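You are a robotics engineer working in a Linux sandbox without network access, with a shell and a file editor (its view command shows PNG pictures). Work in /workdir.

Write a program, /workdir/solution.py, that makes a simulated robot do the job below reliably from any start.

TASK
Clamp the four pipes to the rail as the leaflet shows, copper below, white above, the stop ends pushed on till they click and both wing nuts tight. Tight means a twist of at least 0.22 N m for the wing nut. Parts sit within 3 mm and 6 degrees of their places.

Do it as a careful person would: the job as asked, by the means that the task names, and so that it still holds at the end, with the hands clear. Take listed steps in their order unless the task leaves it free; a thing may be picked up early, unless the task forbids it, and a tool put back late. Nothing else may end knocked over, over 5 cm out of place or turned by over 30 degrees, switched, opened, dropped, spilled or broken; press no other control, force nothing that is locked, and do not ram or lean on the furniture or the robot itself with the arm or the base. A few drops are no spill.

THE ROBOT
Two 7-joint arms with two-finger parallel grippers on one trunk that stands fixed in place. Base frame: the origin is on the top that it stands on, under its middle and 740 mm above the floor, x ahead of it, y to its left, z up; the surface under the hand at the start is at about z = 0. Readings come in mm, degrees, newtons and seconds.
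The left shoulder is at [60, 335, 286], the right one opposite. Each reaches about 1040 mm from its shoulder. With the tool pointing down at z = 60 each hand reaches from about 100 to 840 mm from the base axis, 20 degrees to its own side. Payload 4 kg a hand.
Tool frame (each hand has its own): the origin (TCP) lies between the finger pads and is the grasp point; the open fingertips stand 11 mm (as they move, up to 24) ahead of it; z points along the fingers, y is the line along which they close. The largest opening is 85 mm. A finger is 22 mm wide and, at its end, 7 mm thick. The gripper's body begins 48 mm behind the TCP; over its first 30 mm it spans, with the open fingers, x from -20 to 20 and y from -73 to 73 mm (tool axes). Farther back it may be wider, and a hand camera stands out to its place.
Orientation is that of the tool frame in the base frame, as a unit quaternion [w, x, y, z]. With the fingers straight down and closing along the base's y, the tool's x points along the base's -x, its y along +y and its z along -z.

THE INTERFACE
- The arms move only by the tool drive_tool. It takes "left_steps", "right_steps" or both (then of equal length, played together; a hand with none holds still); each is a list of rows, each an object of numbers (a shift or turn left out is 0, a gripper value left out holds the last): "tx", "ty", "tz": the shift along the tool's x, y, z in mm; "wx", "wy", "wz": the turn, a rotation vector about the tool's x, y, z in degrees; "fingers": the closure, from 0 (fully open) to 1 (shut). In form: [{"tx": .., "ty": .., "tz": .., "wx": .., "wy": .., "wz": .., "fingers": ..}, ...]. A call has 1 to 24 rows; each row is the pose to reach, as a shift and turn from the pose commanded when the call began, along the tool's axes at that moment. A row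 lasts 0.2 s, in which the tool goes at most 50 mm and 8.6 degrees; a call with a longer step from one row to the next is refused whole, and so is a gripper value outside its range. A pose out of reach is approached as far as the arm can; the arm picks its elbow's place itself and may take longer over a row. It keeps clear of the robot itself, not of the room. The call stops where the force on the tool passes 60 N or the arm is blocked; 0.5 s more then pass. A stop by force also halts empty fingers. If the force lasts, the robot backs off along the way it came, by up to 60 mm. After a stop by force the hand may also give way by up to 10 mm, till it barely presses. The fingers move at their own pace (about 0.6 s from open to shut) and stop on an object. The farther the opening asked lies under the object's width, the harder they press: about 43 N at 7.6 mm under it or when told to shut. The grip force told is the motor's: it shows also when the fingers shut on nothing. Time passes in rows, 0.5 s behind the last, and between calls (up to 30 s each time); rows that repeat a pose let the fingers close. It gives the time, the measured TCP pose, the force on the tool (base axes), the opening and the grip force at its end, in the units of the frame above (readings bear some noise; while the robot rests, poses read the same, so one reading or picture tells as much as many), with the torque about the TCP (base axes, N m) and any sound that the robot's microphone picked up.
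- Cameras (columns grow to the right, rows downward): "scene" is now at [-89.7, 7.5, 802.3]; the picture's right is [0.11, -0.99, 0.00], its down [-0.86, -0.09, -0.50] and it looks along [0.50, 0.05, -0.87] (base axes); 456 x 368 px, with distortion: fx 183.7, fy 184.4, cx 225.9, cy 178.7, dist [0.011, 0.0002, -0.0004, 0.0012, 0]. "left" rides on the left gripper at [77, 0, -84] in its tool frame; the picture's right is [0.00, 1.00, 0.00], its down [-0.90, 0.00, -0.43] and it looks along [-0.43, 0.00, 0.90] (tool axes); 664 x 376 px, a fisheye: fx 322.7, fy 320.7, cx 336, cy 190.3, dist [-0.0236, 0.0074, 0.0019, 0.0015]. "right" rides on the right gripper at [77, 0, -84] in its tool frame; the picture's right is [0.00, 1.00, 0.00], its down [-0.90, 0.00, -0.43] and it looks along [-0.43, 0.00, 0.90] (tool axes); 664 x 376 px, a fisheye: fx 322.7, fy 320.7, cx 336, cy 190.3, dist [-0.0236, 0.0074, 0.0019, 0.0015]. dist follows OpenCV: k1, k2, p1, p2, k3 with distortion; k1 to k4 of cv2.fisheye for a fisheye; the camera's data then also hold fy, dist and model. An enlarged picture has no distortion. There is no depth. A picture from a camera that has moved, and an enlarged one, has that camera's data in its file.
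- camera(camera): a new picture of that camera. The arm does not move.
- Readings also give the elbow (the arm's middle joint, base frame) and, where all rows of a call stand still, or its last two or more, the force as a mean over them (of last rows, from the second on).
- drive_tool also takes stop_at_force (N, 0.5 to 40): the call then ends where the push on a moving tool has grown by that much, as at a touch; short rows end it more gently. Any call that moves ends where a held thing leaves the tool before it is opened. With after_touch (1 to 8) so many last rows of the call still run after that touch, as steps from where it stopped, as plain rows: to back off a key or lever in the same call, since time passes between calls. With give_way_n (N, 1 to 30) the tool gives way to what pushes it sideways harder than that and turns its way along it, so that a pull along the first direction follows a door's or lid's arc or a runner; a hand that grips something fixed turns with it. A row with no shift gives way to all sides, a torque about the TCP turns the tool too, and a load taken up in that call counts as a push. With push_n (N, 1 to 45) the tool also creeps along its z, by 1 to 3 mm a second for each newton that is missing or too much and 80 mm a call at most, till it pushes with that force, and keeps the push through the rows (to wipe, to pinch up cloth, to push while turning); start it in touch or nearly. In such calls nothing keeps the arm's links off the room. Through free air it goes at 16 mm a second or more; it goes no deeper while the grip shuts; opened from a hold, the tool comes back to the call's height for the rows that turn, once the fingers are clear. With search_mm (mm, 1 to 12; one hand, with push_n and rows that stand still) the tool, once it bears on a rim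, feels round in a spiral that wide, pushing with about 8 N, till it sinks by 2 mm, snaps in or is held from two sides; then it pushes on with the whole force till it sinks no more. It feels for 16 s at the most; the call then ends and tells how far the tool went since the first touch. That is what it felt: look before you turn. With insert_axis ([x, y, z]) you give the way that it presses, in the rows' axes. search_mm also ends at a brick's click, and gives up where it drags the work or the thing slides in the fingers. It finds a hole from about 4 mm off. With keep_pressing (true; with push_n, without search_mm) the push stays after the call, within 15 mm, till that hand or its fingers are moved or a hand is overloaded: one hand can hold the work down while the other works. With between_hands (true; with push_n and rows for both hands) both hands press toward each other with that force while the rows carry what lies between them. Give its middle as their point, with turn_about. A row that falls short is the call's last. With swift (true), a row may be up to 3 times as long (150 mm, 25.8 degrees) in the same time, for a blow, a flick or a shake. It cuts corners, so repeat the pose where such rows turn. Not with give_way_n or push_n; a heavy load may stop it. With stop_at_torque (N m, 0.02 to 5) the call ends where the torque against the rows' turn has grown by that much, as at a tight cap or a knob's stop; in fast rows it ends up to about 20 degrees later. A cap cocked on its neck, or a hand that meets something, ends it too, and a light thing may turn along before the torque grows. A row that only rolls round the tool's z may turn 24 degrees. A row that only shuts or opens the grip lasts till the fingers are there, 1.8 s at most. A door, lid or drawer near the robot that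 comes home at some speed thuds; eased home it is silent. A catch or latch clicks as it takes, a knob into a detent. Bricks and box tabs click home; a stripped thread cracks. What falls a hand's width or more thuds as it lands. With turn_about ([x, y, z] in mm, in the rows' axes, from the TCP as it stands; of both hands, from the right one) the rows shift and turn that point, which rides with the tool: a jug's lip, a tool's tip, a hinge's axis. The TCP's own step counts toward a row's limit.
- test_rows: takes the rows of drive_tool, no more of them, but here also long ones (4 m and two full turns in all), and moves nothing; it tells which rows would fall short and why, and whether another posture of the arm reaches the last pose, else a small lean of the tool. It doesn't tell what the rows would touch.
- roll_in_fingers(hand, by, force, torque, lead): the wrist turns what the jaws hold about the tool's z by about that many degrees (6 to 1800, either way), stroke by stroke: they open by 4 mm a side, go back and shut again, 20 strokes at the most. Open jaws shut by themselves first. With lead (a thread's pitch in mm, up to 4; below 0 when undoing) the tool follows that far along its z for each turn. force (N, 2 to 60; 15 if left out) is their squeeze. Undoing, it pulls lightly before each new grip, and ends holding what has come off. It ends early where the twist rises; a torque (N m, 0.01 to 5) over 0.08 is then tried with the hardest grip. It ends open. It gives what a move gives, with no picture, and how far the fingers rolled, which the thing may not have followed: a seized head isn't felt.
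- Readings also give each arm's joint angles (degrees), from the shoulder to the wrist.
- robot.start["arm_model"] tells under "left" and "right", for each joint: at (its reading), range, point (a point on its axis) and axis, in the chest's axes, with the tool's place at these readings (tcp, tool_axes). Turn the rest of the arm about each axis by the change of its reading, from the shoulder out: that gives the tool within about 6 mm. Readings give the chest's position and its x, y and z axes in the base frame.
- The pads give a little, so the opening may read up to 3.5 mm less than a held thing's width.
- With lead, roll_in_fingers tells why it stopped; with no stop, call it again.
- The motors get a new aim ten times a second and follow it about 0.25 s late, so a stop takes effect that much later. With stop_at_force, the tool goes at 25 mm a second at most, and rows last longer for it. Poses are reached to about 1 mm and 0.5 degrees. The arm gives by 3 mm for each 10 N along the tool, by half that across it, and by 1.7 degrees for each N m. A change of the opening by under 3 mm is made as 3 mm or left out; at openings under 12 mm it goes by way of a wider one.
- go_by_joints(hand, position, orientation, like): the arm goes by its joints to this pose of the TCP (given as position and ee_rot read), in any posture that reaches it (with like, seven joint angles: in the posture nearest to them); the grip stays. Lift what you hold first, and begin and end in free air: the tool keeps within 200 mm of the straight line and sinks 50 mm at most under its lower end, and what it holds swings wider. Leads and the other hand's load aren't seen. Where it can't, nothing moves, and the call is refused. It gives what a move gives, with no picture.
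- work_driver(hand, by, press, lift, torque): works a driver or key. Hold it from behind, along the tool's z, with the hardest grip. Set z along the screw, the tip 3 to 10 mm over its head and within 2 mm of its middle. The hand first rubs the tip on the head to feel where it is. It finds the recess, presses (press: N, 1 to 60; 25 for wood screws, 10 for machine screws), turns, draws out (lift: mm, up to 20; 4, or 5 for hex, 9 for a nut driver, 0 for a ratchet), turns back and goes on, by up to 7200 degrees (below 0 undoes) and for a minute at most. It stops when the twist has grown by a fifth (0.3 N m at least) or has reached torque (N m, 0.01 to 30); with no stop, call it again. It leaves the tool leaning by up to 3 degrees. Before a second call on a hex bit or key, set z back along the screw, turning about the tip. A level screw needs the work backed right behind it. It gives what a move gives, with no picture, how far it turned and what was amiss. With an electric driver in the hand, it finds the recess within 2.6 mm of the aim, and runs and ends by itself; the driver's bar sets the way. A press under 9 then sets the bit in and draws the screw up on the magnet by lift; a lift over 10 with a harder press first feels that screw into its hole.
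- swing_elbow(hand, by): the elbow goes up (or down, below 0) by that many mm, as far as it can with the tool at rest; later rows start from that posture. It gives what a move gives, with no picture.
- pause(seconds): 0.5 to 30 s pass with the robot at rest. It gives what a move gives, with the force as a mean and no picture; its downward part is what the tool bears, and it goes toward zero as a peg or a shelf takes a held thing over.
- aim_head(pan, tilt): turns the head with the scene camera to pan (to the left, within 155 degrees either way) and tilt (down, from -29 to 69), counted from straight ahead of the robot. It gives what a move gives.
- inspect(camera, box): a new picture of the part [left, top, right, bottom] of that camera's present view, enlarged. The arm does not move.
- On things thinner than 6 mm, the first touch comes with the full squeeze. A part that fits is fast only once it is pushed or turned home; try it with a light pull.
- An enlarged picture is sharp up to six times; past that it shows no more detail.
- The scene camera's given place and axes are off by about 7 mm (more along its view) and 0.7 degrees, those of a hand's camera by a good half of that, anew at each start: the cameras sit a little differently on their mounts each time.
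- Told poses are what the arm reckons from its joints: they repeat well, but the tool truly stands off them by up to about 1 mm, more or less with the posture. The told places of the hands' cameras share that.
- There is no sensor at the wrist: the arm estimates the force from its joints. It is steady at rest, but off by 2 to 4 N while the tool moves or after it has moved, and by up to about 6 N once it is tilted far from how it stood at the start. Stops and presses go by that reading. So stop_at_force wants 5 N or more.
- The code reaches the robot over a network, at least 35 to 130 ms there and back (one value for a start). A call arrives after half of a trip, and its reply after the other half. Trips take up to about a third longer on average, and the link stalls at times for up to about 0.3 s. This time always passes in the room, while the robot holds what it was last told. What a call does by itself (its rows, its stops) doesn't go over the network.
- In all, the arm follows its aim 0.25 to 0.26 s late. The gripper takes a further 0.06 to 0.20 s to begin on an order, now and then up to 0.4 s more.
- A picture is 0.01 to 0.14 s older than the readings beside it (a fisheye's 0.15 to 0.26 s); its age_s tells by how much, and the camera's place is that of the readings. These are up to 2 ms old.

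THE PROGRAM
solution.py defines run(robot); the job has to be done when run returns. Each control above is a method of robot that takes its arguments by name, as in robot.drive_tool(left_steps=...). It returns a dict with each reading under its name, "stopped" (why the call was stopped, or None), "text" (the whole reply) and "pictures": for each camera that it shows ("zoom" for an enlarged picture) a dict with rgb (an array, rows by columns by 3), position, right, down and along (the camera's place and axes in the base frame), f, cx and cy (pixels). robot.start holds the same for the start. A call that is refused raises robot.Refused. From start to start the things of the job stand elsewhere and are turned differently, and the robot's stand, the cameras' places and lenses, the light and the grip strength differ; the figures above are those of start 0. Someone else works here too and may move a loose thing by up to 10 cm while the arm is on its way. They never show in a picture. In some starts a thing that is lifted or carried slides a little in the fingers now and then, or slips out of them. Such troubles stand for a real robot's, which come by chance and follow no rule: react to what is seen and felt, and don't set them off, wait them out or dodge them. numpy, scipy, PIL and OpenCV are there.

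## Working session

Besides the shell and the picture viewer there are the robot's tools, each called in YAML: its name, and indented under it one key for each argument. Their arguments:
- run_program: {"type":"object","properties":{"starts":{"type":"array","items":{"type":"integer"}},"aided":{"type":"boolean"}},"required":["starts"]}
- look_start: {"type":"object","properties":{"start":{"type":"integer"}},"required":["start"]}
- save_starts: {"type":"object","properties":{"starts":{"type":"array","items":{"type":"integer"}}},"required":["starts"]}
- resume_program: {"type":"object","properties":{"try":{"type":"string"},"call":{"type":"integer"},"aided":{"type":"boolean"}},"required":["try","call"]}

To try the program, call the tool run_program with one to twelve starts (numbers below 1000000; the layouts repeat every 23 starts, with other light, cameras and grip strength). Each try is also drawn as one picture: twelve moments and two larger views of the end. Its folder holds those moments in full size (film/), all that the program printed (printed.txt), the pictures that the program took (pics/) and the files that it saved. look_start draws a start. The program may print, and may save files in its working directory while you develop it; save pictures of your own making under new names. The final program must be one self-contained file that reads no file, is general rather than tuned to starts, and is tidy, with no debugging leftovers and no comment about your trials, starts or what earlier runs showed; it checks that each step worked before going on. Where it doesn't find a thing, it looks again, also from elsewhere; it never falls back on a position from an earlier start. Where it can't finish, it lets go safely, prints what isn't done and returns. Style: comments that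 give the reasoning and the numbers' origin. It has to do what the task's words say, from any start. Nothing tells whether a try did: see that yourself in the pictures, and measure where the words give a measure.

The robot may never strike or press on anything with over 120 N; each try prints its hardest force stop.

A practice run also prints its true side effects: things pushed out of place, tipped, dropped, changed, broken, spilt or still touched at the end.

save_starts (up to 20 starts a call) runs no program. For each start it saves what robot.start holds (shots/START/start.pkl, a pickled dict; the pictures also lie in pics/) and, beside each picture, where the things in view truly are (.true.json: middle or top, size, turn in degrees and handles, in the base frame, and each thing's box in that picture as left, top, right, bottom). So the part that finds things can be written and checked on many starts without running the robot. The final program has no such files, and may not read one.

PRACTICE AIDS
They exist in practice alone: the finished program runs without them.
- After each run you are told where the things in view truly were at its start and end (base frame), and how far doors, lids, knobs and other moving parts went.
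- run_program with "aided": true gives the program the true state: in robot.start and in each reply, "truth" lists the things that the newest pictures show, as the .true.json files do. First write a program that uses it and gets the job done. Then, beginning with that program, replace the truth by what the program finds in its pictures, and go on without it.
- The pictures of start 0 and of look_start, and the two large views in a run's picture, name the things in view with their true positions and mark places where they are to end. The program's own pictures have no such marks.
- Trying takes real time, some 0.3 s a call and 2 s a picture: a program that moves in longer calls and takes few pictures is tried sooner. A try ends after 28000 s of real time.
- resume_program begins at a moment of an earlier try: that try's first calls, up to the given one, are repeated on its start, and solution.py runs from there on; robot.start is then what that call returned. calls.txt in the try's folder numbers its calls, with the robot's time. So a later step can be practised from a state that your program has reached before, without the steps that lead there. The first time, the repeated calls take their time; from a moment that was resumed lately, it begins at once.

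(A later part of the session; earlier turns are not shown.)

run_program:
  starts: [0,2,6,15]

```text
start 0: the program ran to its end; ended at 1065 s after 805 calls; force stops 0; side effects: none; picture: runs/040_start0/film.png
truly, at the start (base frame, mm): green clamp half middle [205.0, 333.0, 10.0], turned 32.0 degrees; black middle clamp middle [217.0, -49.0, 22.0], turned 135.0 degrees; green clamp half middle [130.0, 1.0, 10.0], turned 160.0 degrees; clamp cover plate middle [318.0, 222.0, 16.0], turned 112.0 degrees; green clamp half middle [233.0, 76.0, 10.0], turned 139.0 degrees; black middle clamp middle [279.0, -191.0, 22.0], turned 153.0 degrees; green clamp half middle [107.0, 99.0, 10.0], turned 121.0 degrees; clamp cover plate middle [293.0, 285.0, 16.0], turned 112.0 degrees; copper pipe length middle [592.0, -220.0, 25.0], turned 161.0 degrees; copper pipe length middle [649.0, -239.0, 25.0], turned 161.0 degrees; white pipe length middle [706.0, -259.0, 25.0], turned 161.0 degrees; white pipe length middle [762.0, -278.0, 25.0], turned 161.0 degrees; wing nut middle [456.0, 177.0, 9.0], turned 128.0 degrees; wing nut middle [532.0, -48.0, 9.0], turned 58.0 degrees; pipe stop end middle [437.0, 79.0, 14.0], turned -179.0 degrees; pipe stop end middle [542.0, 88.0, 14.0], turned 120.0 degrees
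truly, at the end (base frame, mm): green clamp half middle [205.0, 333.0, 10.0], turned 32.0 degrees; black middle clamp middle [217.0, -49.0, 22.0], turned 135.0 degrees; green clamp half middle [130.0, 1.0, 10.0], turned 160.0 degrees; clamp cover plate middle [318.0, 222.0, 16.0], turned 112.0 degrees; green clamp half middle [233.0, 76.0, 10.0], turned 139.0 degrees; black middle clamp middle [279.0, -191.0, 22.0], turned 153.0 degrees; green clamp half middle [107.0, 99.0, 10.0], turned 121.0 degrees; clamp cover plate middle [293.0, 285.0, 16.0], turned 112.0 degrees; copper pipe length middle [592.0, -220.0, 25.0], turned 161.0 degrees; copper pipe length middle [649.0, -239.0, 25.0], turned 161.0 degrees; white pipe length middle [706.0, -259.0, 25.0], turned 161.0 degrees; white pipe length middle [762.0, -278.0, 25.0], turned 161.0 degrees; wing nut middle [401.0, 121.0, 8.0], turned 83.0 degrees; wing nut middle [618.0, 9.0, 9.0], turned 76.0 degrees; pipe stop end middle [437.0, 79.0, 14.0], turned -179.0 degrees; pipe stop end middle [542.0, 88.0, 14.0], turned 120.0 degrees
ut 0.9 [ 0.36 -0.12  0.36  0.01  0.03 -0.04]
[578 782s]   press -0.44 [0.3 1.9 2.9]
[581 783s]   after press -19.31 0.93
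[585 790s] TRIAL B 16 41 41 -18.84 0.97
[591 796s] examine wing nut 0.89 [  0.19  -0.04  -0.7   -0.59  -1.18 -36.12]
[598 805s] TRIAL C -20 41 41 -18.81 0.96
[604 811s] examine wing nut 0.88 [-0.1  -0.04  0.07  0.07 -0.18 -0.47]
[606 815s]   touch -0.14 -0.19
[610 820s] TRIAL D -20 41 41 -18.69 0.96
[616 826s] examine wing nut 0.89 [-0.47 -0.19  0.53  0.03 -0.09 -0.1 ]
[621 833s] TRIAL A -20 41 41 -18.55 0.95
[627 839s] examine wing nut 0.88 [-0.38 -0.15  0.18 -0.24  0.66  0.28]
[629 844s]   press -0.24 [0.1 1.3 3.9]
[632 846s]   after press 16.7 0.91
[636 853s] TRIAL B -20 41 41 19.08 0.97
[642 859s] examine wing nut 0.91 [-0.04 -0.01 -0.28 -1.42  2.68 36.24]
[649 868s] TRIAL C 16 41 41 19.56 0.95
[655 874s] examine wing nut 0.9 [ 0.2  -0.05 -0.09  0.29  1.03 -0.58]
[657 878s]   touch 0.11 0.11
[661 883s] TRIAL D 16 41 41 19.0 0.95
[667 889s] examine wing nut 0.92 [ 0.06 -0.05  0.55 -0.33 -1.42  4.04]
[672 897s] TRIAL A 20 41 41 18.93 0.94
[678 903s] examine wing nut 0.91 [ 0.07 -0.02 -0.08 -0.12 -0.32 -0.26]
[680 908s]   press -0.34 [0.  1.9 3.8]
[683 910s]   after press -19.48 0.87
[687 916s] TRIAL B 19 42 42 -18.38 0.96
[693 922s] examine wing nut 0.87 [  0.28   0.    -1.83  -1.22  -1.26 -39.77]
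[700 932s] TRIAL C -20 41 41 -19.44 0.96
[706 938s] examine wing nut 0.86 [-0.22 -0.09  0.12  0.09 -0.22 -0.32]
[708 942s]   touch -0.13 -0.09
[712 947s] TRIAL D -21 41 41 -18.97 0.97
[718 953s] examine wing nut 0.86 [-0.73 -0.27 -0.09 -0.05  0.11  0.18]
[723 961s] TRIAL A -20 41 41 -18.6 0.95
[729 967s] examine wing nut 0.85 [-0.25 -0.15  0.68  0.05 -0.12 -0.2 ]
[731 972s]   press -0.24 [-0.6  0.9  3.3]
[734 974s]   after press -17.95 0.85
[738 980s] TRIAL B -21 41 41 -18.96 0.96
[744 987s] examine wing nut 0.86 [ 0.42  0.19 -0.43  0.02 -0.07  0.37]
[751 996s] TRIAL C -20 41 41 -19.25 0.96
[757 1002s] examine wing nut 0.87 [-0.23 -0.08  0.   -0.01  0.05 -0.11]
[759 1007s]   touch -0.13 -0.09
[763 1011s] TRIAL D -20 41 41 -18.59 0.96
[769 1018s] examine wing nut 0.86 [-0.26 -0.12  0.24 -0.04  0.14 -0.26]
[774 1026s] TRIAL A -21 41 41 -19.02 0.97
[780 1032s] examine wing nut 0.87 [-0.02 -0.04  0.42  0.14 -0.37 -0.11]
[782 1037s]   press -0.34 [2.1 1.5 2.2]
[785 1039s]   after press 17.29 0.88
[789 1045s] TRIAL B -21 41 41 18.34 0.97
[795 1051s] examine wing nut 0.85 [-0.1   0.04 -0.98 -1.46  0.99 36.87]
[802 1060s] TRIAL C 16 41 41 19.24 0.96

start 2: the program ran to its end; ended at 1069 s after 807 calls; force stops 0; side effects: none; picture: runs/040_start2/film.png
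truly, at the start (base frame, mm): green clamp half middle [162.0, -9.0, 10.0], turned 128.0 degrees; black middle clamp middle [235.0, -81.0, 22.0], turned -169.0 degrees; green clamp half middle [128.0, 52.0, 10.0], turned 127.0 degrees; clamp cover plate middle [279.0, 124.0, 16.0], turned 109.0 degrees; green clamp half middle [306.0, 24.0, 10.0], turned 159.0 degrees; black middle clamp middle [495.0, 77.0, 22.0], turned 9.0 degrees; green clamp half middle [100.0, 170.0, 10.0], turned 122.0 degrees; clamp cover plate middle [257.0, 188.0, 16.0], turned 109.0 degrees; copper pipe length middle [643.0, -301.0, 25.0], turned 147.0 degrees; copper pipe length middle [693.0, -335.0, 25.0], turned 147.0 degrees; white pipe length middle [743.0, -368.0, 25.0], turned 147.0 degrees; white pipe length middle [793.0, -401.0, 25.0], turned 147.0 degrees; wing nut middle [315.0, -201.0, 9.0], turned -51.0 degrees; wing nut middle [197.0, 236.0, 9.0], turned -93.0 degrees; pipe stop end middle [548.0, -250.0, 14.0], turned 134.0 degrees; pipe stop end middle [757.0, -155.0, 14.0], turned 8.0 degrees
truly, at the end (base frame, mm): green clamp half middle [162.0, -9.0, 10.0], turned 128.0 degrees; black middle clamp middle [235.0, -81.0, 22.0], turned -169.0 degrees; green clamp half middle [128.0, 52.0, 10.0], turned 127.0 degrees; clamp cover plate middle [279.0, 124.0, 16.0], turned 109.0 degrees; green clamp half middle [306.0, 24.0, 10.0], turned 159.0 degrees; black middle clamp middle [495.0, 77.0, 22.0], turned 9.0 degrees; green clamp half middle [100.0, 170.0, 10.0], turned 122.0 degrees; clamp cover plate middle [257.0, 188.0, 16.0], turned 109.0 degrees; copper pipe length middle [643.0, -301.0, 25.0], turned 147.0 degrees; copper pipe length middle [693.0, -335.0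, 25.0], turned 147.0 degrees; white pipe length middle [743.0, -368.0, 25.0], turned 147.0 degrees; white pipe length middle [793.0, -401.0, 25.0], turned 147.0 degrees; wing nut middle [137.0, -228.0, 8.0], turned -71.0 degrees; wing nut middle [197.0, 236.0, 9.0], turned -93.0 degrees; pipe stop end middle [548.0, -250.0, 14.0], turned 134.0 degrees; pipe stop end middle [347.0, -262.0, 14.0], turned 123.0 degrees
.24 0.21
[623 833s] TRIAL D -17 41 41 -19.7 0.92
[629 839s] examine wing nut 0.9 [ 0.35  0.1   0.32 -0.24  0.77  0.07]
[634 847s] TRIAL A -17 41 41 -19.47 0.92
[640 853s] examine wing nut 0.92 [ 0.57  0.18 -0.14  0.05 -0.18  0.19]
[642 858s]   press 0.06 [-0.3  1.   3.1]
[645 860s]   after press -17.58 0.91
[649 866s] TRIAL B -17 41 41 -19.81 0.93
[655 872s] examine wing nut 0.92 [ 0.52  0.15  0.35 -0.08  0.25 -0.18]
[662 881s] TRIAL C -17 41 41 -18.5 0.94
[668 887s] examine wing nut 0.92 [ 0.47  0.13  0.55 -0.25  0.81 -0.26]
[670 892s]   touch 0.34 0.31
[674 897s] TRIAL D -18 41 41 -19.56 0.91
[680 903s] examine wing nut 0.91 [-0.17 -0.04 -0.42 -0.17  0.54  0.29]
[685 910s] TRIAL A -17 41 41 -19.48 0.92
[691 916s] examine wing nut 0.93 [-0.42 -0.15  0.44 -0.14  0.46 -0.13]
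[693 921s]   press -0.14 [-0.2 -0.4  2.3]
[696 923s]   after press -17.79 0.9
[700 930s] TRIAL B -18 41 41 -19.85 0.93
[706 936s] examine wing nut 0.92 [-0.41 -0.12 -0.12 -0.29  0.92 -0.05]
[713 945s] TRIAL C -18 41 41 -19.54 0.92
[719 951s] examine wing nut 0.91 [-0.27 -0.08 -0.11  0.08 -0.26  0.16]
[721 955s]   touch 0.34 0.31
[725 960s] TRIAL D -17 41 41 -19.28 0.92
[731 966s] examine wing nut 0.93 [-0.26 -0.08 -0.16 -0.04  0.13 -0.21]
[736 974s] TRIAL A -18 41 41 -19.34 0.93
[742 980s] examine wing nut 0.92 [-0.33 -0.1  -0.09 -0.01  0.02 -0.14]
[744 984s]   press -0.14 [ 0.4 -1.8  2.5]
[747 986s]   after press -17.91 0.9
[751 993s] TRIAL B -18 41 41 -19.51 0.93
[757 999s] examine wing nut 0.92 [-0.24 -0.05 -0.66 -0.19  0.58  0.09]
   !! 763 drive_tool None stopped in row 5 (left hand): the held thing left the tool; the commanded pose is now the measured one
[764 1007s] TRIAL C -18 41 0 -17.19 0.43
[771 1013s] examine wing nut 0.85 [ 1.12  0.01  9.51 35.72 12.16 15.18]
[774 1021s] examine wing nut 0.85 [-0.11  0.32  0.45 -0.   -0.18  0.13]
[774 1021s] pick left wing nut 18.27 [ 198.56 -221.27   23.2 ] [-122.34    0.  ] 62 False
[778 1028s]   short 0.1 [ 0.3 -0.6  0.7]
[780 1030s] set down 8.09 [ 160.   -210.      8.91] [-150.     32.86]
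[783 1035s] in hand wing nut 0.97 [ 0.47 -0.03 -0.78  0.   -1.79 -0.  ] 42
[785 1040s]   short 0.37 [ 0.4 -0.8 -0.8]
[790 1044s] examine wing nut 0.84 [-0.38  0.21  7.65 32.86  0.09 -0.03]
[793 1053s] examine wing nut 0.79 [ 0.17 -0.79 -1.12 -0.   -0.15  0.11]
[793 1053s] pick left wing nut 8.11 [ 166.06 -206.28   24.19] [-150.09   45.  ] 62 False
[797 1059s]   short 0.41 [ 0.8 -2.2 -1.3]
[799 1062s] SETBACK the left hand closed to 0 mm instead of 42

start 6: the program ran to its end; ended at 1067 s after 673 calls; force stops 0; side effects: none; picture: runs/040_start6/film.png
truly, at the start (base frame, mm): green clamp half middle [30.0, 174.0, 10.0], turned -47.0 degrees; black middle clamp middle [263.0, 28.0, 22.0], turned -143.0 degrees; green clamp half middle [131.0, -40.0, 10.0], turned 151.0 degrees; clamp cover plate middle [292.0, 123.0, 16.0], turned 105.0 degrees; green clamp half middle [420.0, 61.0, 10.0], turned -47.0 degrees; black middle clamp middle [342.0, -245.0, 22.0], turned -113.0 degrees; green clamp half middle [135.0, 80.0, 10.0], turned 135.0 degrees; clamp cover plate middle [274.0, 189.0, 16.0], turned 105.0 degrees; copper pipe length middle [577.0, -300.0, 25.0], turned 135.0 degrees; copper pipe length middle [620.0, -343.0, 25.0], turned 135.0 degrees; white pipe length middle [662.0, -385.0, 25.0], turned 135.0 degrees; white pipe length middle [704.0, -428.0, 25.0], turned 135.0 degrees; wing nut middle [426.0, 153.0, 9.0], turned -45.0 degrees; wing nut middle [325.0, 51.0, 9.0], turned 102.0 degrees; pipe stop end middle [388.0, -320.0, 14.0], turned 57.0 degrees; pipe stop end middle [314.0, -46.0, 14.0], turned 114.0 degrees
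truly, at the end (base frame, mm): green clamp half middle [30.0, 174.0, 10.0], turned -47.0 degrees; black middle clamp middle [263.0, 28.0, 22.0], turned -143.0 degrees; green clamp half middle [131.0, -40.0, 10.0], turned 151.0 degrees; clamp cover plate middle [292.0, 123.0, 16.0], turned 105.0 degrees; green clamp half middle [420.0, 61.0, 10.0], turned -47.0 degrees; black middle clamp middle [342.0, -245.0, 22.0], turned -113.0 degrees; green clamp half middle [135.0, 80.0, 10.0], turned 135.0 degrees; clamp cover plate middle [274.0, 189.0, 16.0], turned 105.0 degrees; copper pipe length middle [577.0, -300.0, 25.0], turned 135.0 degrees; copper pipe length middle [620.0, -343.0, 25.0], turned 135.0 degrees; white pipe length middle [662.0, -385.0, 25.0], turned 135.0 degrees; white pipe length middle [704.0, -428.0, 25.0], turned 135.0 degrees; wing nut middle [197.0, 277.0, 9.0], turned 90.0 degrees; wing nut middle [487.0, 51.0, 8.0], turned 172.0 degrees; pipe stop end middle [388.0, -320.0, 14.0], turned 57.0 degrees; pipe stop end middle [314.0, -46.0, 14.0], turned 114.0 degrees
hort 1.06 [-2.4 -1.6  1.4]
[500 801s] examine wing nut 0.91 [  3.81  -0.    -0.32   0.     0.62 -20.71]
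[507 810s] TRIAL C -21 41 41 -17.84 0.96
[514 818s] examine wing nut 0.93 [ 0.44  0.17 -0.14  0.19 -0.51 -0.04]
[516 823s]   touch -0.18 -0.29
[520 828s] TRIAL D -21 41 41 -18.71 0.96
[526 834s] examine wing nut 0.92 [ 0.7   0.27  0.23 -0.55  1.44  0.17]
[531 842s] TRIAL A -21 0 0 -20.59 0.0
[537 849s] examine wing nut 0.95 [  3.76   0.81 -20.98 -92.1    4.81  36.81]
[541 863s] examine wing nut 0.98 [ -1.39  -1.09  -0.     0.     0.   179.58]
[541 863s] pick right wing nut 6.92 [197.76 295.73  24.19] [ -2.25 -45.  ] 62 False
[545 869s]   short -0.19 [-2.  -2.2  2.4]
[547 872s] set down 10.13 [195.   280.     8.82] [-180.   45.]
[551 881s] in hand wing nut 0.96 [ 1.06 -0.42  0.75  0.   -0.73 -0.  ] 42
[553 886s]   short 0.52 [-1.4 -2.1  0.6]
[558 891s] examine wing nut 0.95 [-3.04  0.   -0.41  0.    0.52 17.22]
[560 896s]   press -0.24 [-1.3 -0.3 -0.6]
[563 898s]   after press -19.15 0.98
[567 904s] TRIAL B 17 0 0 22.58 0.02
[573 911s] examine wing nut 0.41 [  0.14   4.04 -17.05  88.2  -18.8   -8.14]
[581 929s] examine wing nut 0.94 [ 0.83 -0.21  0.    0.    0.    0.1 ]
[581 929s] pick right wing nut 6.78 [185.81 266.65  24.19] [-30.46 -45.  ] 62 False
[586 938s]   short -0.39 [-1.6 -2.6 -0.2]
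[588 941s] set down 10.03 [195.   280.     8.82] [-180.   45.]
[592 948s] in hand wing nut 0.96 [-1.32 -0.44 -0.3   0.   -0.63 -0.  ] 42
[594 954s]   short 0.65 [-1.2 -3.2  2.6]
[599 958s] examine wing nut 0.94 [-2.93  0.   -1.29  0.    0.8  17.43]
[606 968s] TRIAL C 17 41 41 19.54 0.98
[612 974s] examine wing nut 0.92 [ 0.59 -0.19  1.4   0.25  0.79 -0.32]
[614 979s]   touch 0.32 0.21
[618 984s] TRIAL D 17 41 41 19.45 0.98
[624 990s] examine wing nut 0.94 [ 0.88 -0.27 -0.82  0.52  1.69  0.25]
[629 998s] TRIAL A 17 41 41 19.1 0.98
[635 1004s] examine wing nut 0.92 [ 0.58 -0.18  0.48  0.28  0.9  -0.21]
[637 1009s]   press -0.34 [-0.3 -1.3  0.7]
[640 1011s]   after press -19.19 0.97
[644 1017s] TRIAL B 17 17 17 9.1 0.7
[651 1024s] examine wing nut 0.28 [ -5.62   1.79 -24.33  -0.38 111.14 -25.22]
[659 1041s] examine wing nut 0.94 [ 0.86  0.38  0.    0.    0.   -0.09]
[659 1041s] pick right wing nut 6.77 [185.23 262.56  24.19] [-28.66 -45.  ] 62 False
[663 1048s]   short 0.21 [-2.3 -2.3  0.1]
[665 1051s] set down 10.05 [195.   280.     8.82] [-180.   45.]
[669 1059s] in hand wing nut 0.95 [ 0.01 -0.45 -0.22  0.   -0.77 -0.  ] 42
[671 1064s]   short 0.31 [-1.3 -3.4  2.6]

start 15: the program ran to its end; ended at 1062 s after 800 calls; force stops 0; side effects: ps nut1 on the floor; picture: runs/040_start15/film.png
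truly, at the start (base frame, mm): green clamp half middle [351.0, -195.0, 10.0], turned 143.0 degrees; black middle clamp middle [286.0, 317.0, 22.0], turned -11.0 degrees; green clamp half middle [132.0, 113.0, 10.0], turned 124.0 degrees; clamp cover plate middle [222.0, 217.0, 16.0], turned 130.0 degrees; green clamp half middle [293.0, 83.0, 10.0], turned -148.0 degrees; black middle clamp middle [184.0, 5.0, 22.0], turned 157.0 degrees; green clamp half middle [74.0, 180.0, 10.0], turned 149.0 degrees; clamp cover plate middle [178.0, 269.0, 16.0], turned 130.0 degrees; copper pipe length middle [636.0, -188.0, 25.0], turned 123.0 degrees; copper pipe length middle [669.0, -238.0, 25.0], turned 123.0 degrees; white pipe length middle [702.0, -289.0, 25.0], turned 123.0 degrees; white pipe length middle [735.0, -339.0, 25.0], turned 123.0 degrees; wing nut middle [496.0, 49.0, 9.0], turned -80.0 degrees; wing nut middle [533.0, -11.0, 9.0], turned -128.0 degrees; pipe stop end middle [610.0, -6.0, 14.0], turned 10.0 degrees; pipe stop end middle [437.0, 108.0, 14.0], turned 66.0 degrees
truly, at the end (base frame, mm): green clamp half middle [351.0, -195.0, 10.0], turned 143.0 degrees; black middle clamp middle [286.0, 317.0, 22.0], turned -11.0 degrees; green clamp half middle [132.0, 113.0, 10.0], turned 124.0 degrees; clamp cover plate middle [222.0, 217.0, 16.0], turned 130.0 degrees; green clamp half middle [293.0, 83.0, 10.0], turned -148.0 degrees; black middle clamp middle [184.0, 5.0, 22.0], turned 157.0 degrees; green clamp half middle [74.0, 180.0, 10.0], turned 149.0 degrees; clamp cover plate middle [178.0, 269.0, 16.0], turned 130.0 degrees; copper pipe length middle [636.0, -188.0, 25.0], turned 123.0 degrees; copper pipe length middle [669.0,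 -238.0, 25.0], turned 123.0 degrees; white pipe length middle [702.0, -289.0, 25.0], turned 123.0 degrees; white pipe length middle [735.0, -339.0, 25.0], turned 123.0 degrees; wing nut middle [421.0, 210.0, 9.0], turned 28.0 degrees; wing nut middle [290.0, 48.0, -731.0], turned -2.0 degrees; pipe stop end middle [610.0, -6.0, 14.0], turned 10.0 degrees; pipe stop end middle [437.0, 108.0, 14.0], turned 66.0 degrees
and): the held thing left the tool; the commanded pose is now the measured one
[560 779s] TRIAL A -18 17 17 -8.6 0.44
[566 785s] examine wing nut 0.0 [ -0.01  -0.    -0.   -28.02  85.52  -0.08]
[572 798s] examine wing nut 0.85 [-4.03  0.02 -1.29 34.99  3.89 -1.2 ]
[576 806s] examine wing nut 0.82 [ 0.21 -0.09 -0.12 -0.   -0.32  0.23]
[576 806s] pick right wing nut 9.03 [564.69  90.01  24.19] [68.68 45.  ] 62 False
[580 812s]   short -0.59 [ 1.  -2.3  0.7]
   !! 581 drive_tool thud, thud None
[582 815s] SETBACK the right hand closed to 0 mm instead of 42
[592 825s] examine wing nut 0.91 [-0.57  0.23 -0.88  0.25  0.68  1.4 ]
[594 832s]   press -0.34 [-1.2  0.4  3.3]
[597 834s]   after press 19.93 0.95
[601 840s] TRIAL B 20 41 41 19.71 0.95
[607 846s] examine wing nut 0.91 [-0.17  0.06 -0.03  0.09  0.26 -0.14]
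[614 855s] TRIAL C 20 41 41 19.23 0.94
[620 861s] examine wing nut 0.93 [-0.03 -0.    0.21 -0.25 -0.68 -0.37]
[622 866s]   touch 0.03 0.01
[626 870s] TRIAL D 20 41 41 19.16 0.94
[632 876s] examine wing nut 0.91 [-0.31  0.11  0.05  0.14  0.4   0.13]
[637 884s] TRIAL A 20 41 41 19.12 0.95
[643 890s] examine wing nut 0.89 [-0.24  0.11 -0.51  0.15  0.4   0.31]
[645 894s]   press -0.24 [-1.4 -0.3  5.4]
[648 896s]   after press 20.0 0.94
[652 903s] TRIAL B 20 41 41 18.65 0.95
[658 909s] examine wing nut 0.88 [ 0.08 -0.   -0.58 -0.05 -0.13 -0.11]
[665 918s] TRIAL C 20 41 41 19.18 0.95
[671 924s] examine wing nut 0.89 [ 0.19 -0.06 -0.31  0.19  0.52  0.29]
[673 928s]   touch 0.03 0.01
[677 933s] TRIAL D 20 41 41 18.24 0.92
[683 939s] examine wing nut 0.91 [-0.02 -0.03  0.89 -0.23 -0.63 -0.16]
[688 947s] TRIAL A 20 41 41 19.55 0.95
[694 953s] examine wing nut 0.91 [-0.36  0.17 -0.85 -0.12 -0.32  0.  ]
[696 958s]   press -0.24 [-1.2 -0.3  2.9]
[699 960s]   after press -18.4 0.96
[703 966s] TRIAL B 20 0 0 19.99 0.0
[709 972s] examine wing nut 0.05 [-15.28   5.33   4.75 -28.28 -78.53  -4.15]
[749 992s] stray wing nut []
[752 999s] examine wing nut 0.88 [-0.51  0.15  1.64 -0.11 -0.37  1.21]
[759 1009s] TRIAL C 17 41 41 19.21 0.94
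[765 1015s] examine wing nut 0.89 [-0.22  0.07 -0.6  -0.04 -0.14 -0.64]
[767 1019s]   touch 0.42 0.31
[771 1024s] TRIAL D 17 41 41 20.25 0.95
[777 1030s] examine wing nut 0.88 [-0.55  0.17  0.51  0.24  0.79  0.03]
[782 1038s] TRIAL A 17 41 41 18.57 0.94
[788 1044s] examine wing nut 0.9 [-0.19  0.06 -0.24 -0.05 -0.16  0.33]
[790 1049s]   press -0.14 [-1.3 -0.1  3.4]
[793 1051s]   after press 17.41 0.92
[797 1057s] TRIAL B 17 41 41 19.75 0.95
```

```bash
cd /workdir && ls runs | tail -12 && grep -h TRIAL runs/040_*/printed.txt | head -120
```

```text
038_start37
039_start10
039_start17
039_start21
039_start4
039_start5
039_start7
039_start8
040_start0
040_start15
040_start2
040_start6
[68 118s] TRIAL A -20 41 41 -18.29 0.96
[83 138s] TRIAL B -20 41 41 -18.95 0.96
[96 153s] TRIAL C -20 41 41 -18.26 0.97
[108 169s] TRIAL D -19 41 41 -19.17 0.97
[119 182s] TRIAL A -20 41 41 -19.12 0.96
[134 202s] TRIAL B -20 41 41 18.79 0.95
[147 217s] TRIAL C 16 41 41 18.8 0.95
[159 233s] TRIAL D 16 41 41 18.88 0.94
[170 247s] TRIAL A 16 41 41 18.8 0.95
[185 267s] TRIAL B 16 41 41 -18.01 0.98
[198 282s] TRIAL C -20 41 41 -18.87 0.96
[210 298s] TRIAL D -19 41 41 -19.38 0.97
[221 312s] TRIAL A -19 41 41 -19.06 0.96
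[236 331s] TRIAL B -19 41 41 -19.33 0.97
[249 347s] TRIAL C -19 41 41 -19.28 0.96
[261 362s] TRIAL D -20 41 41 -18.16 0.97
[272 376s] TRIAL A -19 41 41 -19.22 0.97
[287 396s] TRIAL B -19 17 17 -6.29 0.71
[342 482s] TRIAL C -20 41 41 -19.03 0.95
[354 498s] TRIAL D -20 41 41 -19.33 0.98
[365 512s] TRIAL A -20 41 41 -18.62 0.96
[380 532s] TRIAL B -20 41 41 19.62 0.97
[393 547s] TRIAL C 16 41 41 19.5 0.96
[405 563s] TRIAL D 17 41 41 19.46 0.97
[416 577s] TRIAL A 16 41 41 19.4 0.97
[431 596s] TRIAL B 17 41 41 19.31 0.96
[444 611s] TRIAL C 16 41 41 19.73 0.97
[456 626s] TRIAL D 16 41 41 18.9 0.96
[467 641s] TRIAL A 17 41 41 18.89 0.97
[482 660s] TRIAL B 17 28 28 20.33 0.32
[496 677s] TRIAL C -19 41 41 -18.9 0.97
[508 692s] TRIAL D -20 41 41 -18.81 0.96
[519 706s] TRIAL A -20 41 41 -18.48 0.96
[534 726s] TRIAL B -20 42 42 16.51 0.98
[547 741s] TRIAL C 16 41 41 19.06 0.97
[559 756s] TRIAL D 16 41 41 19.21 0.97
[570 770s] TRIAL A 16 41 41 19.35 0.97
[585 790s] TRIAL B 16 41 41 -18.84 0.97
[598 805s] TRIAL C -20 41 41 -18.81 0.96
[610 820s] TRIAL D -20 41 41 -18.69 0.96
[621 833s] TRIAL A -20 41 41 -18.55 0.95
[636 853s] TRIAL B -20 41 41 19.08 0.97
[649 868s] TRIAL C 16 41 41 19.56 0.95
[661 883s] TRIAL D 16 41 41 19.0 0.95
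[672 897s] TRIAL A 20 41 41 18.93 0.94
[687 916s] TRIAL B 19 42 42 -18.38 0.96
[700 932s] TRIAL C -20 41 41 -19.44 0.96
[712 947s] TRIAL D -21 41 41 -18.97 0.97
[723 961s] TRIAL A -20 41 41 -18.6 0.95
[738 980s] TRIAL B -21 41 41 -18.96 0.96
[751 996s] TRIAL C -20 41 41 -19.25 0.96
[763 1011s] TRIAL D -20 41 41 -18.59 0.96
[774 1026s] TRIAL A -21 41 41 -19.02 0.97
[789 1045s] TRIAL B -21 41 41 18.34 0.97
[802 1060s] TRIAL C 16 41 41 19.24 0.96
[77 143s] TRIAL A -18 41 41 -19.65 0.92
[92 163s] TRIAL B -18 41 41 19.28 0.92
[105 178s] TRIAL C 20 41 41 18.51 0.89
[117 193s] TRIAL D 19 41 41 19.17 0.9
[128 206s] TRIAL A 20 41 41 18.77 0.89
[143 226s] TRIAL B 19 4 4 19.9 0.27
[169 263s] TRIAL C -17 41 41 -19.95 0.95
[181 278s] TRIAL D -17 41 41 -19.44 0.95
[192 292s] TRIAL A -18 41 41 -20.05 0.97
[207 311s] TRIAL B -18 41 41 -19.94 0.96
[220 326s] TRIAL C -18 41 41 -19.38 0.96
[232 342s] TRIAL D -18 41 41 -19.04 0.95
[243 355s] TRIAL A -17 41 41 -19.43 0.97
[258 374s] TRIAL B -17 4 4 -16.38 0.3
[333 500s] TRIAL C -17 41 41 -18.25 0.94
[345 515s] TRIAL D -18 41 41 -18.47 0.92
[356 529s] TRIAL A -17 41 41 -18.11 0.91
[371 548s] TRIAL B -18 41 41 -18.41 0.92
[384 563s] TRIAL C -17 41 41 -18.28 0.92
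[396 578s] TRIAL D -18 41 41 -19.2 0.92
[407 591s] TRIAL A -17 41 41 -18.99 0.95
[422 611s] TRIAL B -17 41 41 -18.25 0.92
[435 626s] TRIAL C -17 41 41 -17.74 0.92
[447 641s] TRIAL D -17 41 41 -18.43 0.93
[458 654s] TRIAL A -17 41 41 -18.34 0.93
[473 673s] TRIAL B -17 41 41 -19.07 0.94
[486 689s] TRIAL C -18 41 41 -18.8 0.92
[498 704s] TRIAL D -18 41 41 -18.83 0.93
[509 718s] TRIAL A -18 41 41 -19.38 0.94
[524 736s] TRIAL B -17 41 41 -18.03 0.93
[537 751s] TRIAL C -17 41 41 -19.04 0.91
[549 766s] TRIAL D -17 41 41 -18.92 0.91
[560 779s] TRIAL A -18 17 17 -8.6 0.44
[601 840s] TRIAL B 20 41 41 19.71 0.95
[614 855s] TRIAL C 20 41 41 19.23 0.94
[626 870s] TRIAL D 20 41 41 19.16 0.94
[637 884s] TRIAL A 20 41 41 19.12 0.95
[652 903s] TRIAL B 20 41 41 18.65 0.95
[665 918s] TRIAL C 20 41 41 19.18 0.95
[677 933s] TRIAL D 20 41 41 18.24 0.92
[688 947s] TRIAL A 20 41 41 19.55 0.95
[703 966s] TRIAL B 20 0 0 19.99 0.0
[759 1009s] TRIAL C 17 41 41 19.21 0.94
[771 1024s] TRIAL D 17 41 41 20.25 0.95
[782 1038s] TRIAL A 17 41 41 18.57 0.94
[797 1057s] TRIAL B 17 41 41 19.75 0.95
[117 197s] TRIAL A 18 41 41 19.11 0.93
[132 216s] TRIAL B 18 41 41 -19.67 0.92
[145 232s] TRIAL C -18 41 41 -19.61 0.93
[157 247s] TRIAL D -17 41 41 -19.49 0.93
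[168 261s] TRIAL A -17 41 41 -19.43 0.95
[183 280s] TRIAL B -17 41 41 -19.29 0.92
[196 295s] TRIAL C -16 41 41 -19.51 0.93
[208 310s] TRIAL D -17 41 41 -19.69 0.94
[219 324s] TRIAL A -17 41 41 -19.76 0.94
[234 343s] TRIAL B -16 41 41 -19.62 0.93
[247 359s] TRIAL C -17 41 41 -19.52 0.93
[259 374s] TRIAL D -17 41 41 -19.74 0.94
[270 387s] TRIAL A -17 41 41 -19.14 0.94
[285 407s] TRIAL B -17 41 41 -19.51 0.93
[298 422s] TRIAL C -17 41 41 -19.97 0.95
[310 437s] TRIAL D -17 41 41 -18.6 0.94
[321 451s] TRIAL A -17 41 41 -20.25 0.93
[336 471s] TRIAL B -17 41 41 -20.1 0.93
[349 486s] TRIAL C -16 41 41 -19.05 0.94
```

```bash
cd /workdir && cat x_nut.py && wc -l src/*.py && cat build.sh x_log.py
```

```text
# practice only: how to grip a rolled nut
LIMIT=1150
def debug(robot):
    robot=Counted(robot); JOB[0]=job=Job(robot); job.survey(); T=job.table
    LY=NUT.rests[0]; n=0
    def spare(p): return clearance(p.body.points,T.bodies(p,SURE))-abs(np.linalg.norm(p.pose[:2,3]-(450,0)))/20
    while job.arms[0].readings['time_s']<1050:
        try:
            nuts=[p for p in T.loose if p.kind is NUT and p.trust>SURE]
            if not nuts: job.recover(NUT); continue
            part=max(nuts,key=lambda p:spare(p)+50*(p.trust==1))
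            if part.stray or not placements(NUT,part.pose,LY):
                job.take(job.planner.choose([part],LY,()),LY,()); continue
            def best(point,dip,width,margins):
                c=[(job.planner.strain(a,g)+room(g,width,T.bodies(part,SURE),margins)[0]+gap(a.aim,g)[0]/100+gap(a.aim,g)[1]/100,a,g) for a in job.arms for f in (90,-90)
                   for g in [grasp_at(point,heading(part.pose[:3,0])+f,0,dip,width)]]
                return min(c,key=lambda e:e[0])
            c,arm,g=best(apply(part.pose,(0,0,2)),8.2,42,(20,))
            if c>6:
                pl=[p for p in job.planner.options(part,LY,())]; log('move it',c)
                job.take(job.planner.choose([part],LY,()),LY,()); continue
            job.travel(arm,raised(g,HOVER),opening=62)
            if not job.examine(arm,part): continue
            if not placements(NUT,part.pose,LY): continue
            roll=np.degrees(np.arcsin(part.pose[2,0])); point=apply(part.pose,(0,0,2)); yaw=yaw_and_pitch(g)[0]
            yaw=min([heading(part.pose[:3,0])+f for f in (90,-90)],key=lambda y:abs(wrap(y-yaw)))
            if abs(roll)<12:
                side=(-1)**n; p=grasp_at(apply(part.pose,(0,0,5))+side*unit(part.pose[:3,0]*(1,1,0))*21,yaw,0,2,1)
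                arm.move([raised(p,30)],0); arm.grip(0); arm.feel(p,slow=8,force=5); arm.move([raised(p,40)]); log('ROLLED IT',roll); n+=0; continue
            v='ABCD'[n%4]; n+=1; g=grasp_at(point,yaw,0,8.2,42)
            if v=='B':
                p=grasp_at(apply(part.pose,(0,0,4))*(1,1,0)+Z*8.85,yaw,0,-2.2,26)
                arm.move([raised(p,25)],26); s=arm.feel(p,slow=10,beyond=1,force=5); log('  press',s,arm.read('wrist_force')); arm.drive([raised(arm.aim,4)]); arm.grip(62)
                f=best_fit(arm.look_at(part.body,15),NUT,[part.pose],[arm.fingers],8); log('  after press',np.degrees(np.arcsin(f.pose[2,0])),f.support,fit=f)
                arm.feel(g,force=8)
            elif v=='D':
                arm.move([raised(g,25)],52); s=arm.feel(raised(g,-2.3),beyond=3,force=5); log('  touch',s,arm.pose[2,3]-tip(arm.opening)); arm.move([at_height(arm.aim,arm.pose[2,3]+1.8)])
            else:
                arm.move([raised(g,25)],62); arm.feel(g,force=8)
            if v=='C': arm.grip(46); arm.grip(39)
            arm.grip(SHUT); o1=arm.opening; arm.drive([raised(g,20)]*8); o2=arm.opening
            pic=arm.look_at(Body(NUT.model,raised(part.pose,20)),15)
            f=Fit(pic,NUT.model,raised(part.pose,20),level(raised(part.pose,20)),[3,3,2,8,15,5],[arm.fingers],grid(span(3,1.5),span(3,1.5),[0],[0],span(30,10),[0]))
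            log('TRIAL',v,round(roll),o1,o2,np.degrees(np.arcsin(f.pose[2,0])),f.support,fit=f)
            arm.feel(raised(g,0.3),force=5); arm.grip(62); arm.move([raised(g,60)])
        except Setback as e:
            log('SETBACK',e); job.regroup()
   109 src/a_head.py
   294 src/b_models.py
   172 src/c_vision.py
   193 src/d_maps.py
   112 src/d_stray.py
   323 src/e_arms.py
   121 src/f_table.py
   204 src/g_plans.py
   158 src/h_job.py
   541 src/i_steps.py
  2227 total
#!/bin/sh
# build.sh [extra file appended]
cd /workdir; cat src/*.py $1 > solution.py; python -m py_compile solution.py && wc -l solution.py
import pickle, time, traceback
np.set_printoptions(precision=2,suppress=True,linewidth=200)
LIMIT=2600; VERBOSE=True; JOB=[None]; NCALL=[0]; T0=time.time()
def log(*a,fit=None):
    a=[str(x).replace("np.float32","").replace("np.float64","") if isinstance(x,list) else x for x in a]
    j=JOB[0]
    print(f"[{NCALL[0]} {j.arms[0].readings['time_s']:.0f}s]",*[round(float(x),2) if isinstance(x,(float,np.floating)) else x for x in a],flush=True)
    if fit is not None:
        im=fit.picture.rgb[:,:,::-1].copy(); w=getattr(fit,'weights',np.zeros(len(fit.points)))
        if len(w)!=len(fit.points): w=np.zeros(len(fit.points))
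        for p,q in zip(fit.pixels(fit.change) if len(w) else [],w): cv2.circle(im,(int(p[0]*16),int(p[1]*16)),16,(255,255,0) if q>.5 else (0,0,255),-1,cv2.LINE_AA,4)
        keepfit(fit); cv2.imwrite(f"fit_{NCALL[0]:04d}.jpg",im)
_oi=Fit.__init__
def _ni(self,*a): self.args=a; _oi(self,*a)
Fit.__init__=_ni
def mname(m):
    for k in [RAIL,*NEEDED]:
        if k.model is m: return k.name
    for o in range(90):
        if finger_model(o) is m: return o
def keepfit(f):
    p,m,g,ab,sl,*r=f.args
    pickle.dump(dict(png=cv2.imencode('.png',p.rgb)[1],pic={k:v for k,v in vars(p).items() if k not in ('rgb','blurs')},model=mname(m),rest=(g,ab,sl),
       screens=[(mname(b[0]),b[1]) for b in (r[0] if r else []) if mname(b[0]) is not None],trials=r[1] if len(r)>1 else None),open(f'fit_{NCALL[0]:04d}.pkl','wb'))
class Counted:
    def __init__(s,r): s.r=r; s.start=r.start; s.Refused=r.Refused
    def __getattr__(s,n):
        def f(**k):
            NCALL[0]+=1
            out=getattr(s.r,n)(**k)
            if out.get('time_s',0)>s.start['time_s']+LIMIT: raise Hopeless('TEST TIME LIMIT')
            if n!='test_rows' and (out.get('heard') or out.get('stopped') and 'stop_at' not in str(k.keys())): print('   !!',NCALL[0],n,out.get('heard'),out.get('stopped'))
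            if n=='test_rows' and 'every row' not in out['text']: print('   ??',NCALL[0],out['text'][:170]) if 'debug' not in globals() else 0
            if n=='drive_tool' and VERBOSE and ('short' in out['text'] or 'reach' in out['text']): print('   ~~',NCALL[0],out['text'][:300].replace('\n',' '),out['left_joint angles'],out['right_joint angles'],out['right_elbow'],out['left_elbow'])
            return out
        return f
KINDS={k.name:k for k in NEEDED}
def save(job,i):
    T=job.table; pk=lambda ps:[(p.kind.name,p.pose,p.trust,p.guesses) for p in ps]
    pickle.dump(dict(i=i,call=NCALL[0],bare=np.packbits(T.bare),top=np.packbits(T.top),rail=T.rail,leaflet=[(b.model.solids[0].low,b.model.solids[0].high,b.pose) for b in T.leaflet],
      stands=[(b.model is RACK,b.pose) for b in T.stands],loose=pk(T.loose),fitted=pk(T.fitted),arms=[(a.correction,a.rail,a.mount,a.aim,None,{k:v for k,v in a.lens.items() if k!='rgb'}) for a in job.arms]),open(f'state_{i:02d}.pkl','wb'))
    print('SAVED',i,'call',NCALL[0],'cpu',round(time.process_time()),'wall',round(time.time()-T0))
def restore(robot,d):
    st=robot.start; st.setdefault('pictures',{})
    for side,a in zip(('left','right'),d['arms']): st['pictures'][side]=dict(a[5],rgb=np.zeros((376,664,3),np.uint8))
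    job=Job(robot); T=job.table; sh=T.bare.shape; up=lambda ps:[Part(KINDS[n],p,t,g) for n,p,t,g in ps]
    T.bare=np.unpackbits(d['bare'])[:T.bare.size].reshape(sh)>0; T.top=np.unpackbits(d['top'])[:T.bare.size].reshape(sh); T.rail=d['rail']
    T.leaflet=[Body(Model([block(l[0],h[0],l[1],h[1],l[2],h[2])]),p) for l,h,p in d['leaflet']]; T.stands=[Body(RACK if r else BATTEN,p) for r,p in d['stands']]
    T.loose,T.fitted=up(d['loose']),up(d['fitted'])
    for a,x in zip(job.arms,d['arms']): a.correction,a.rail,a.mount,a.aim=x[:4]
    NCALL[0]=d['call']
    return job
STATE=None
def run(robot):
    if "debug" in globals(): return debug(robot)
    robot=Counted(robot); first=0
    if STATE:
        import base64,zlib; d=pickle.loads(zlib.decompress(base64.b64decode(STATE))); JOB[0]=job=restore(robot,d); first=d['i']
    else:
        JOB[0]=job=Job(robot); job.survey()
        for a in job.arms: log('cal',twist(a.correction),twist(a.rail))
        for p in job.table.loose: log(' ',p.kind.name,p.pose[:3,3].round(),p.trust)
    for i,(kind,goal) in list(enumerate(STEPS))[first:]:
        save(job,i)
        try: job.fit(kind,goal)
        except (Setback,Hopeless) as e: traceback.print_exc(); print('SETBACK',e); return
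    for a in job.arms:
        with contextlib.suppress(Setback): job.park(a)
    log('DONE')
def keep_sighting(kind,point,picture,things):
    out=[]
    for (m,p),c in things:
        out.append((mname(m) if mname(m) is not None else ('robot',[b.model for b in ROBOT_BODIES].index(m)) if m in [b.model for b in ROBOT_BODIES] else ('leaf',m.solids[0].low,m.solids[0].high),p,c))
    pickle.dump(dict(kind=kind.name,point=point,png=cv2.imencode('.png',picture.rgb)[1],pic={k:v for k,v in vars(picture).items() if k not in ('rgb','blurs')},things=out),open(f'sight_{NCALL[0]:04d}.pkl','wb'))
    cv2.imwrite(f'sight_{NCALL[0]:04d}.jpg',picture.rgb[:,:,::-1])
```

```bash
cd /workdir && grep -h TRIAL runs/040_*/printed.txt | awk '{v=$4; n[v]++; if($6<39) c[v]++; else if($7<39) l[v]++} END{for(k in n) print k,n[k],"closefail",c[k]+0,"liftfail",l[k]+0}'; grep -h "SETBACK\|ROLLED\|move it" runs/040_*/printed.txt | head -40; grep -h TRIAL runs/040_*/printed.txt | awk '$6<39||$7<39'
```

```text
A 45 closefail 2 liftfail 0
B 45 closefail 10 liftfail 0
C 43 closefail 0 liftfail 2
D 41 closefail 0 liftfail 0
[60 109s] ROLLED IT -2.2
[308 433s] SETBACK the left hand closed to 0 mm instead of 42
[315 440s] move it inf
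[159 252s] ROLLED IT 3.42
[297 446s] SETBACK the left hand closed to 0 mm instead of 42
[582 815s] SETBACK the right hand closed to 0 mm instead of 42
[91 153s] move it 9.4
[799 1062s] SETBACK the left hand closed to 0 mm instead of 42
[65 112s] ROLLED IT 1.44
[148 236s] SETBACK the left hand closed to 0 mm instead of 42
[155 242s] move it inf
[386 628s] SETBACK the right hand closed to 0 mm instead of 42
[406 654s] SETBACK the right hand closed to 0 mm instead of 42
[452 730s] SETBACK the right hand closed to 0 mm instead of 42
[468 749s] SETBACK the right hand closed to 0 mm instead of 42
[287 396s] TRIAL B -19 17 17 -6.29 0.71
[482 660s] TRIAL B 17 28 28 20.33 0.32
[143 226s] TRIAL B 19 4 4 19.9 0.27
[258 374s] TRIAL B -17 4 4 -16.38 0.3
[560 779s] TRIAL A -18 17 17 -8.6 0.44
[703 966s] TRIAL B 20 0 0 19.99 0.0
[400 550s] TRIAL C -17 41 20 -18.09 0.04
[764 1007s] TRIAL C -18 41 0 -17.19 0.43
[184 294s] TRIAL B -18 0 0 -18.47 0.0
[257 407s] TRIAL B -18 17 17 -39.64 0.37
[339 539s] TRIAL B -19 17 17 1.89 0.38
[531 842s] TRIAL A -21 0 0 -20.59 0.0
[567 904s] TRIAL B 17 0 0 22.58 0.02
[644 1017s] TRIAL B 17 17 17 9.1 0.7
```

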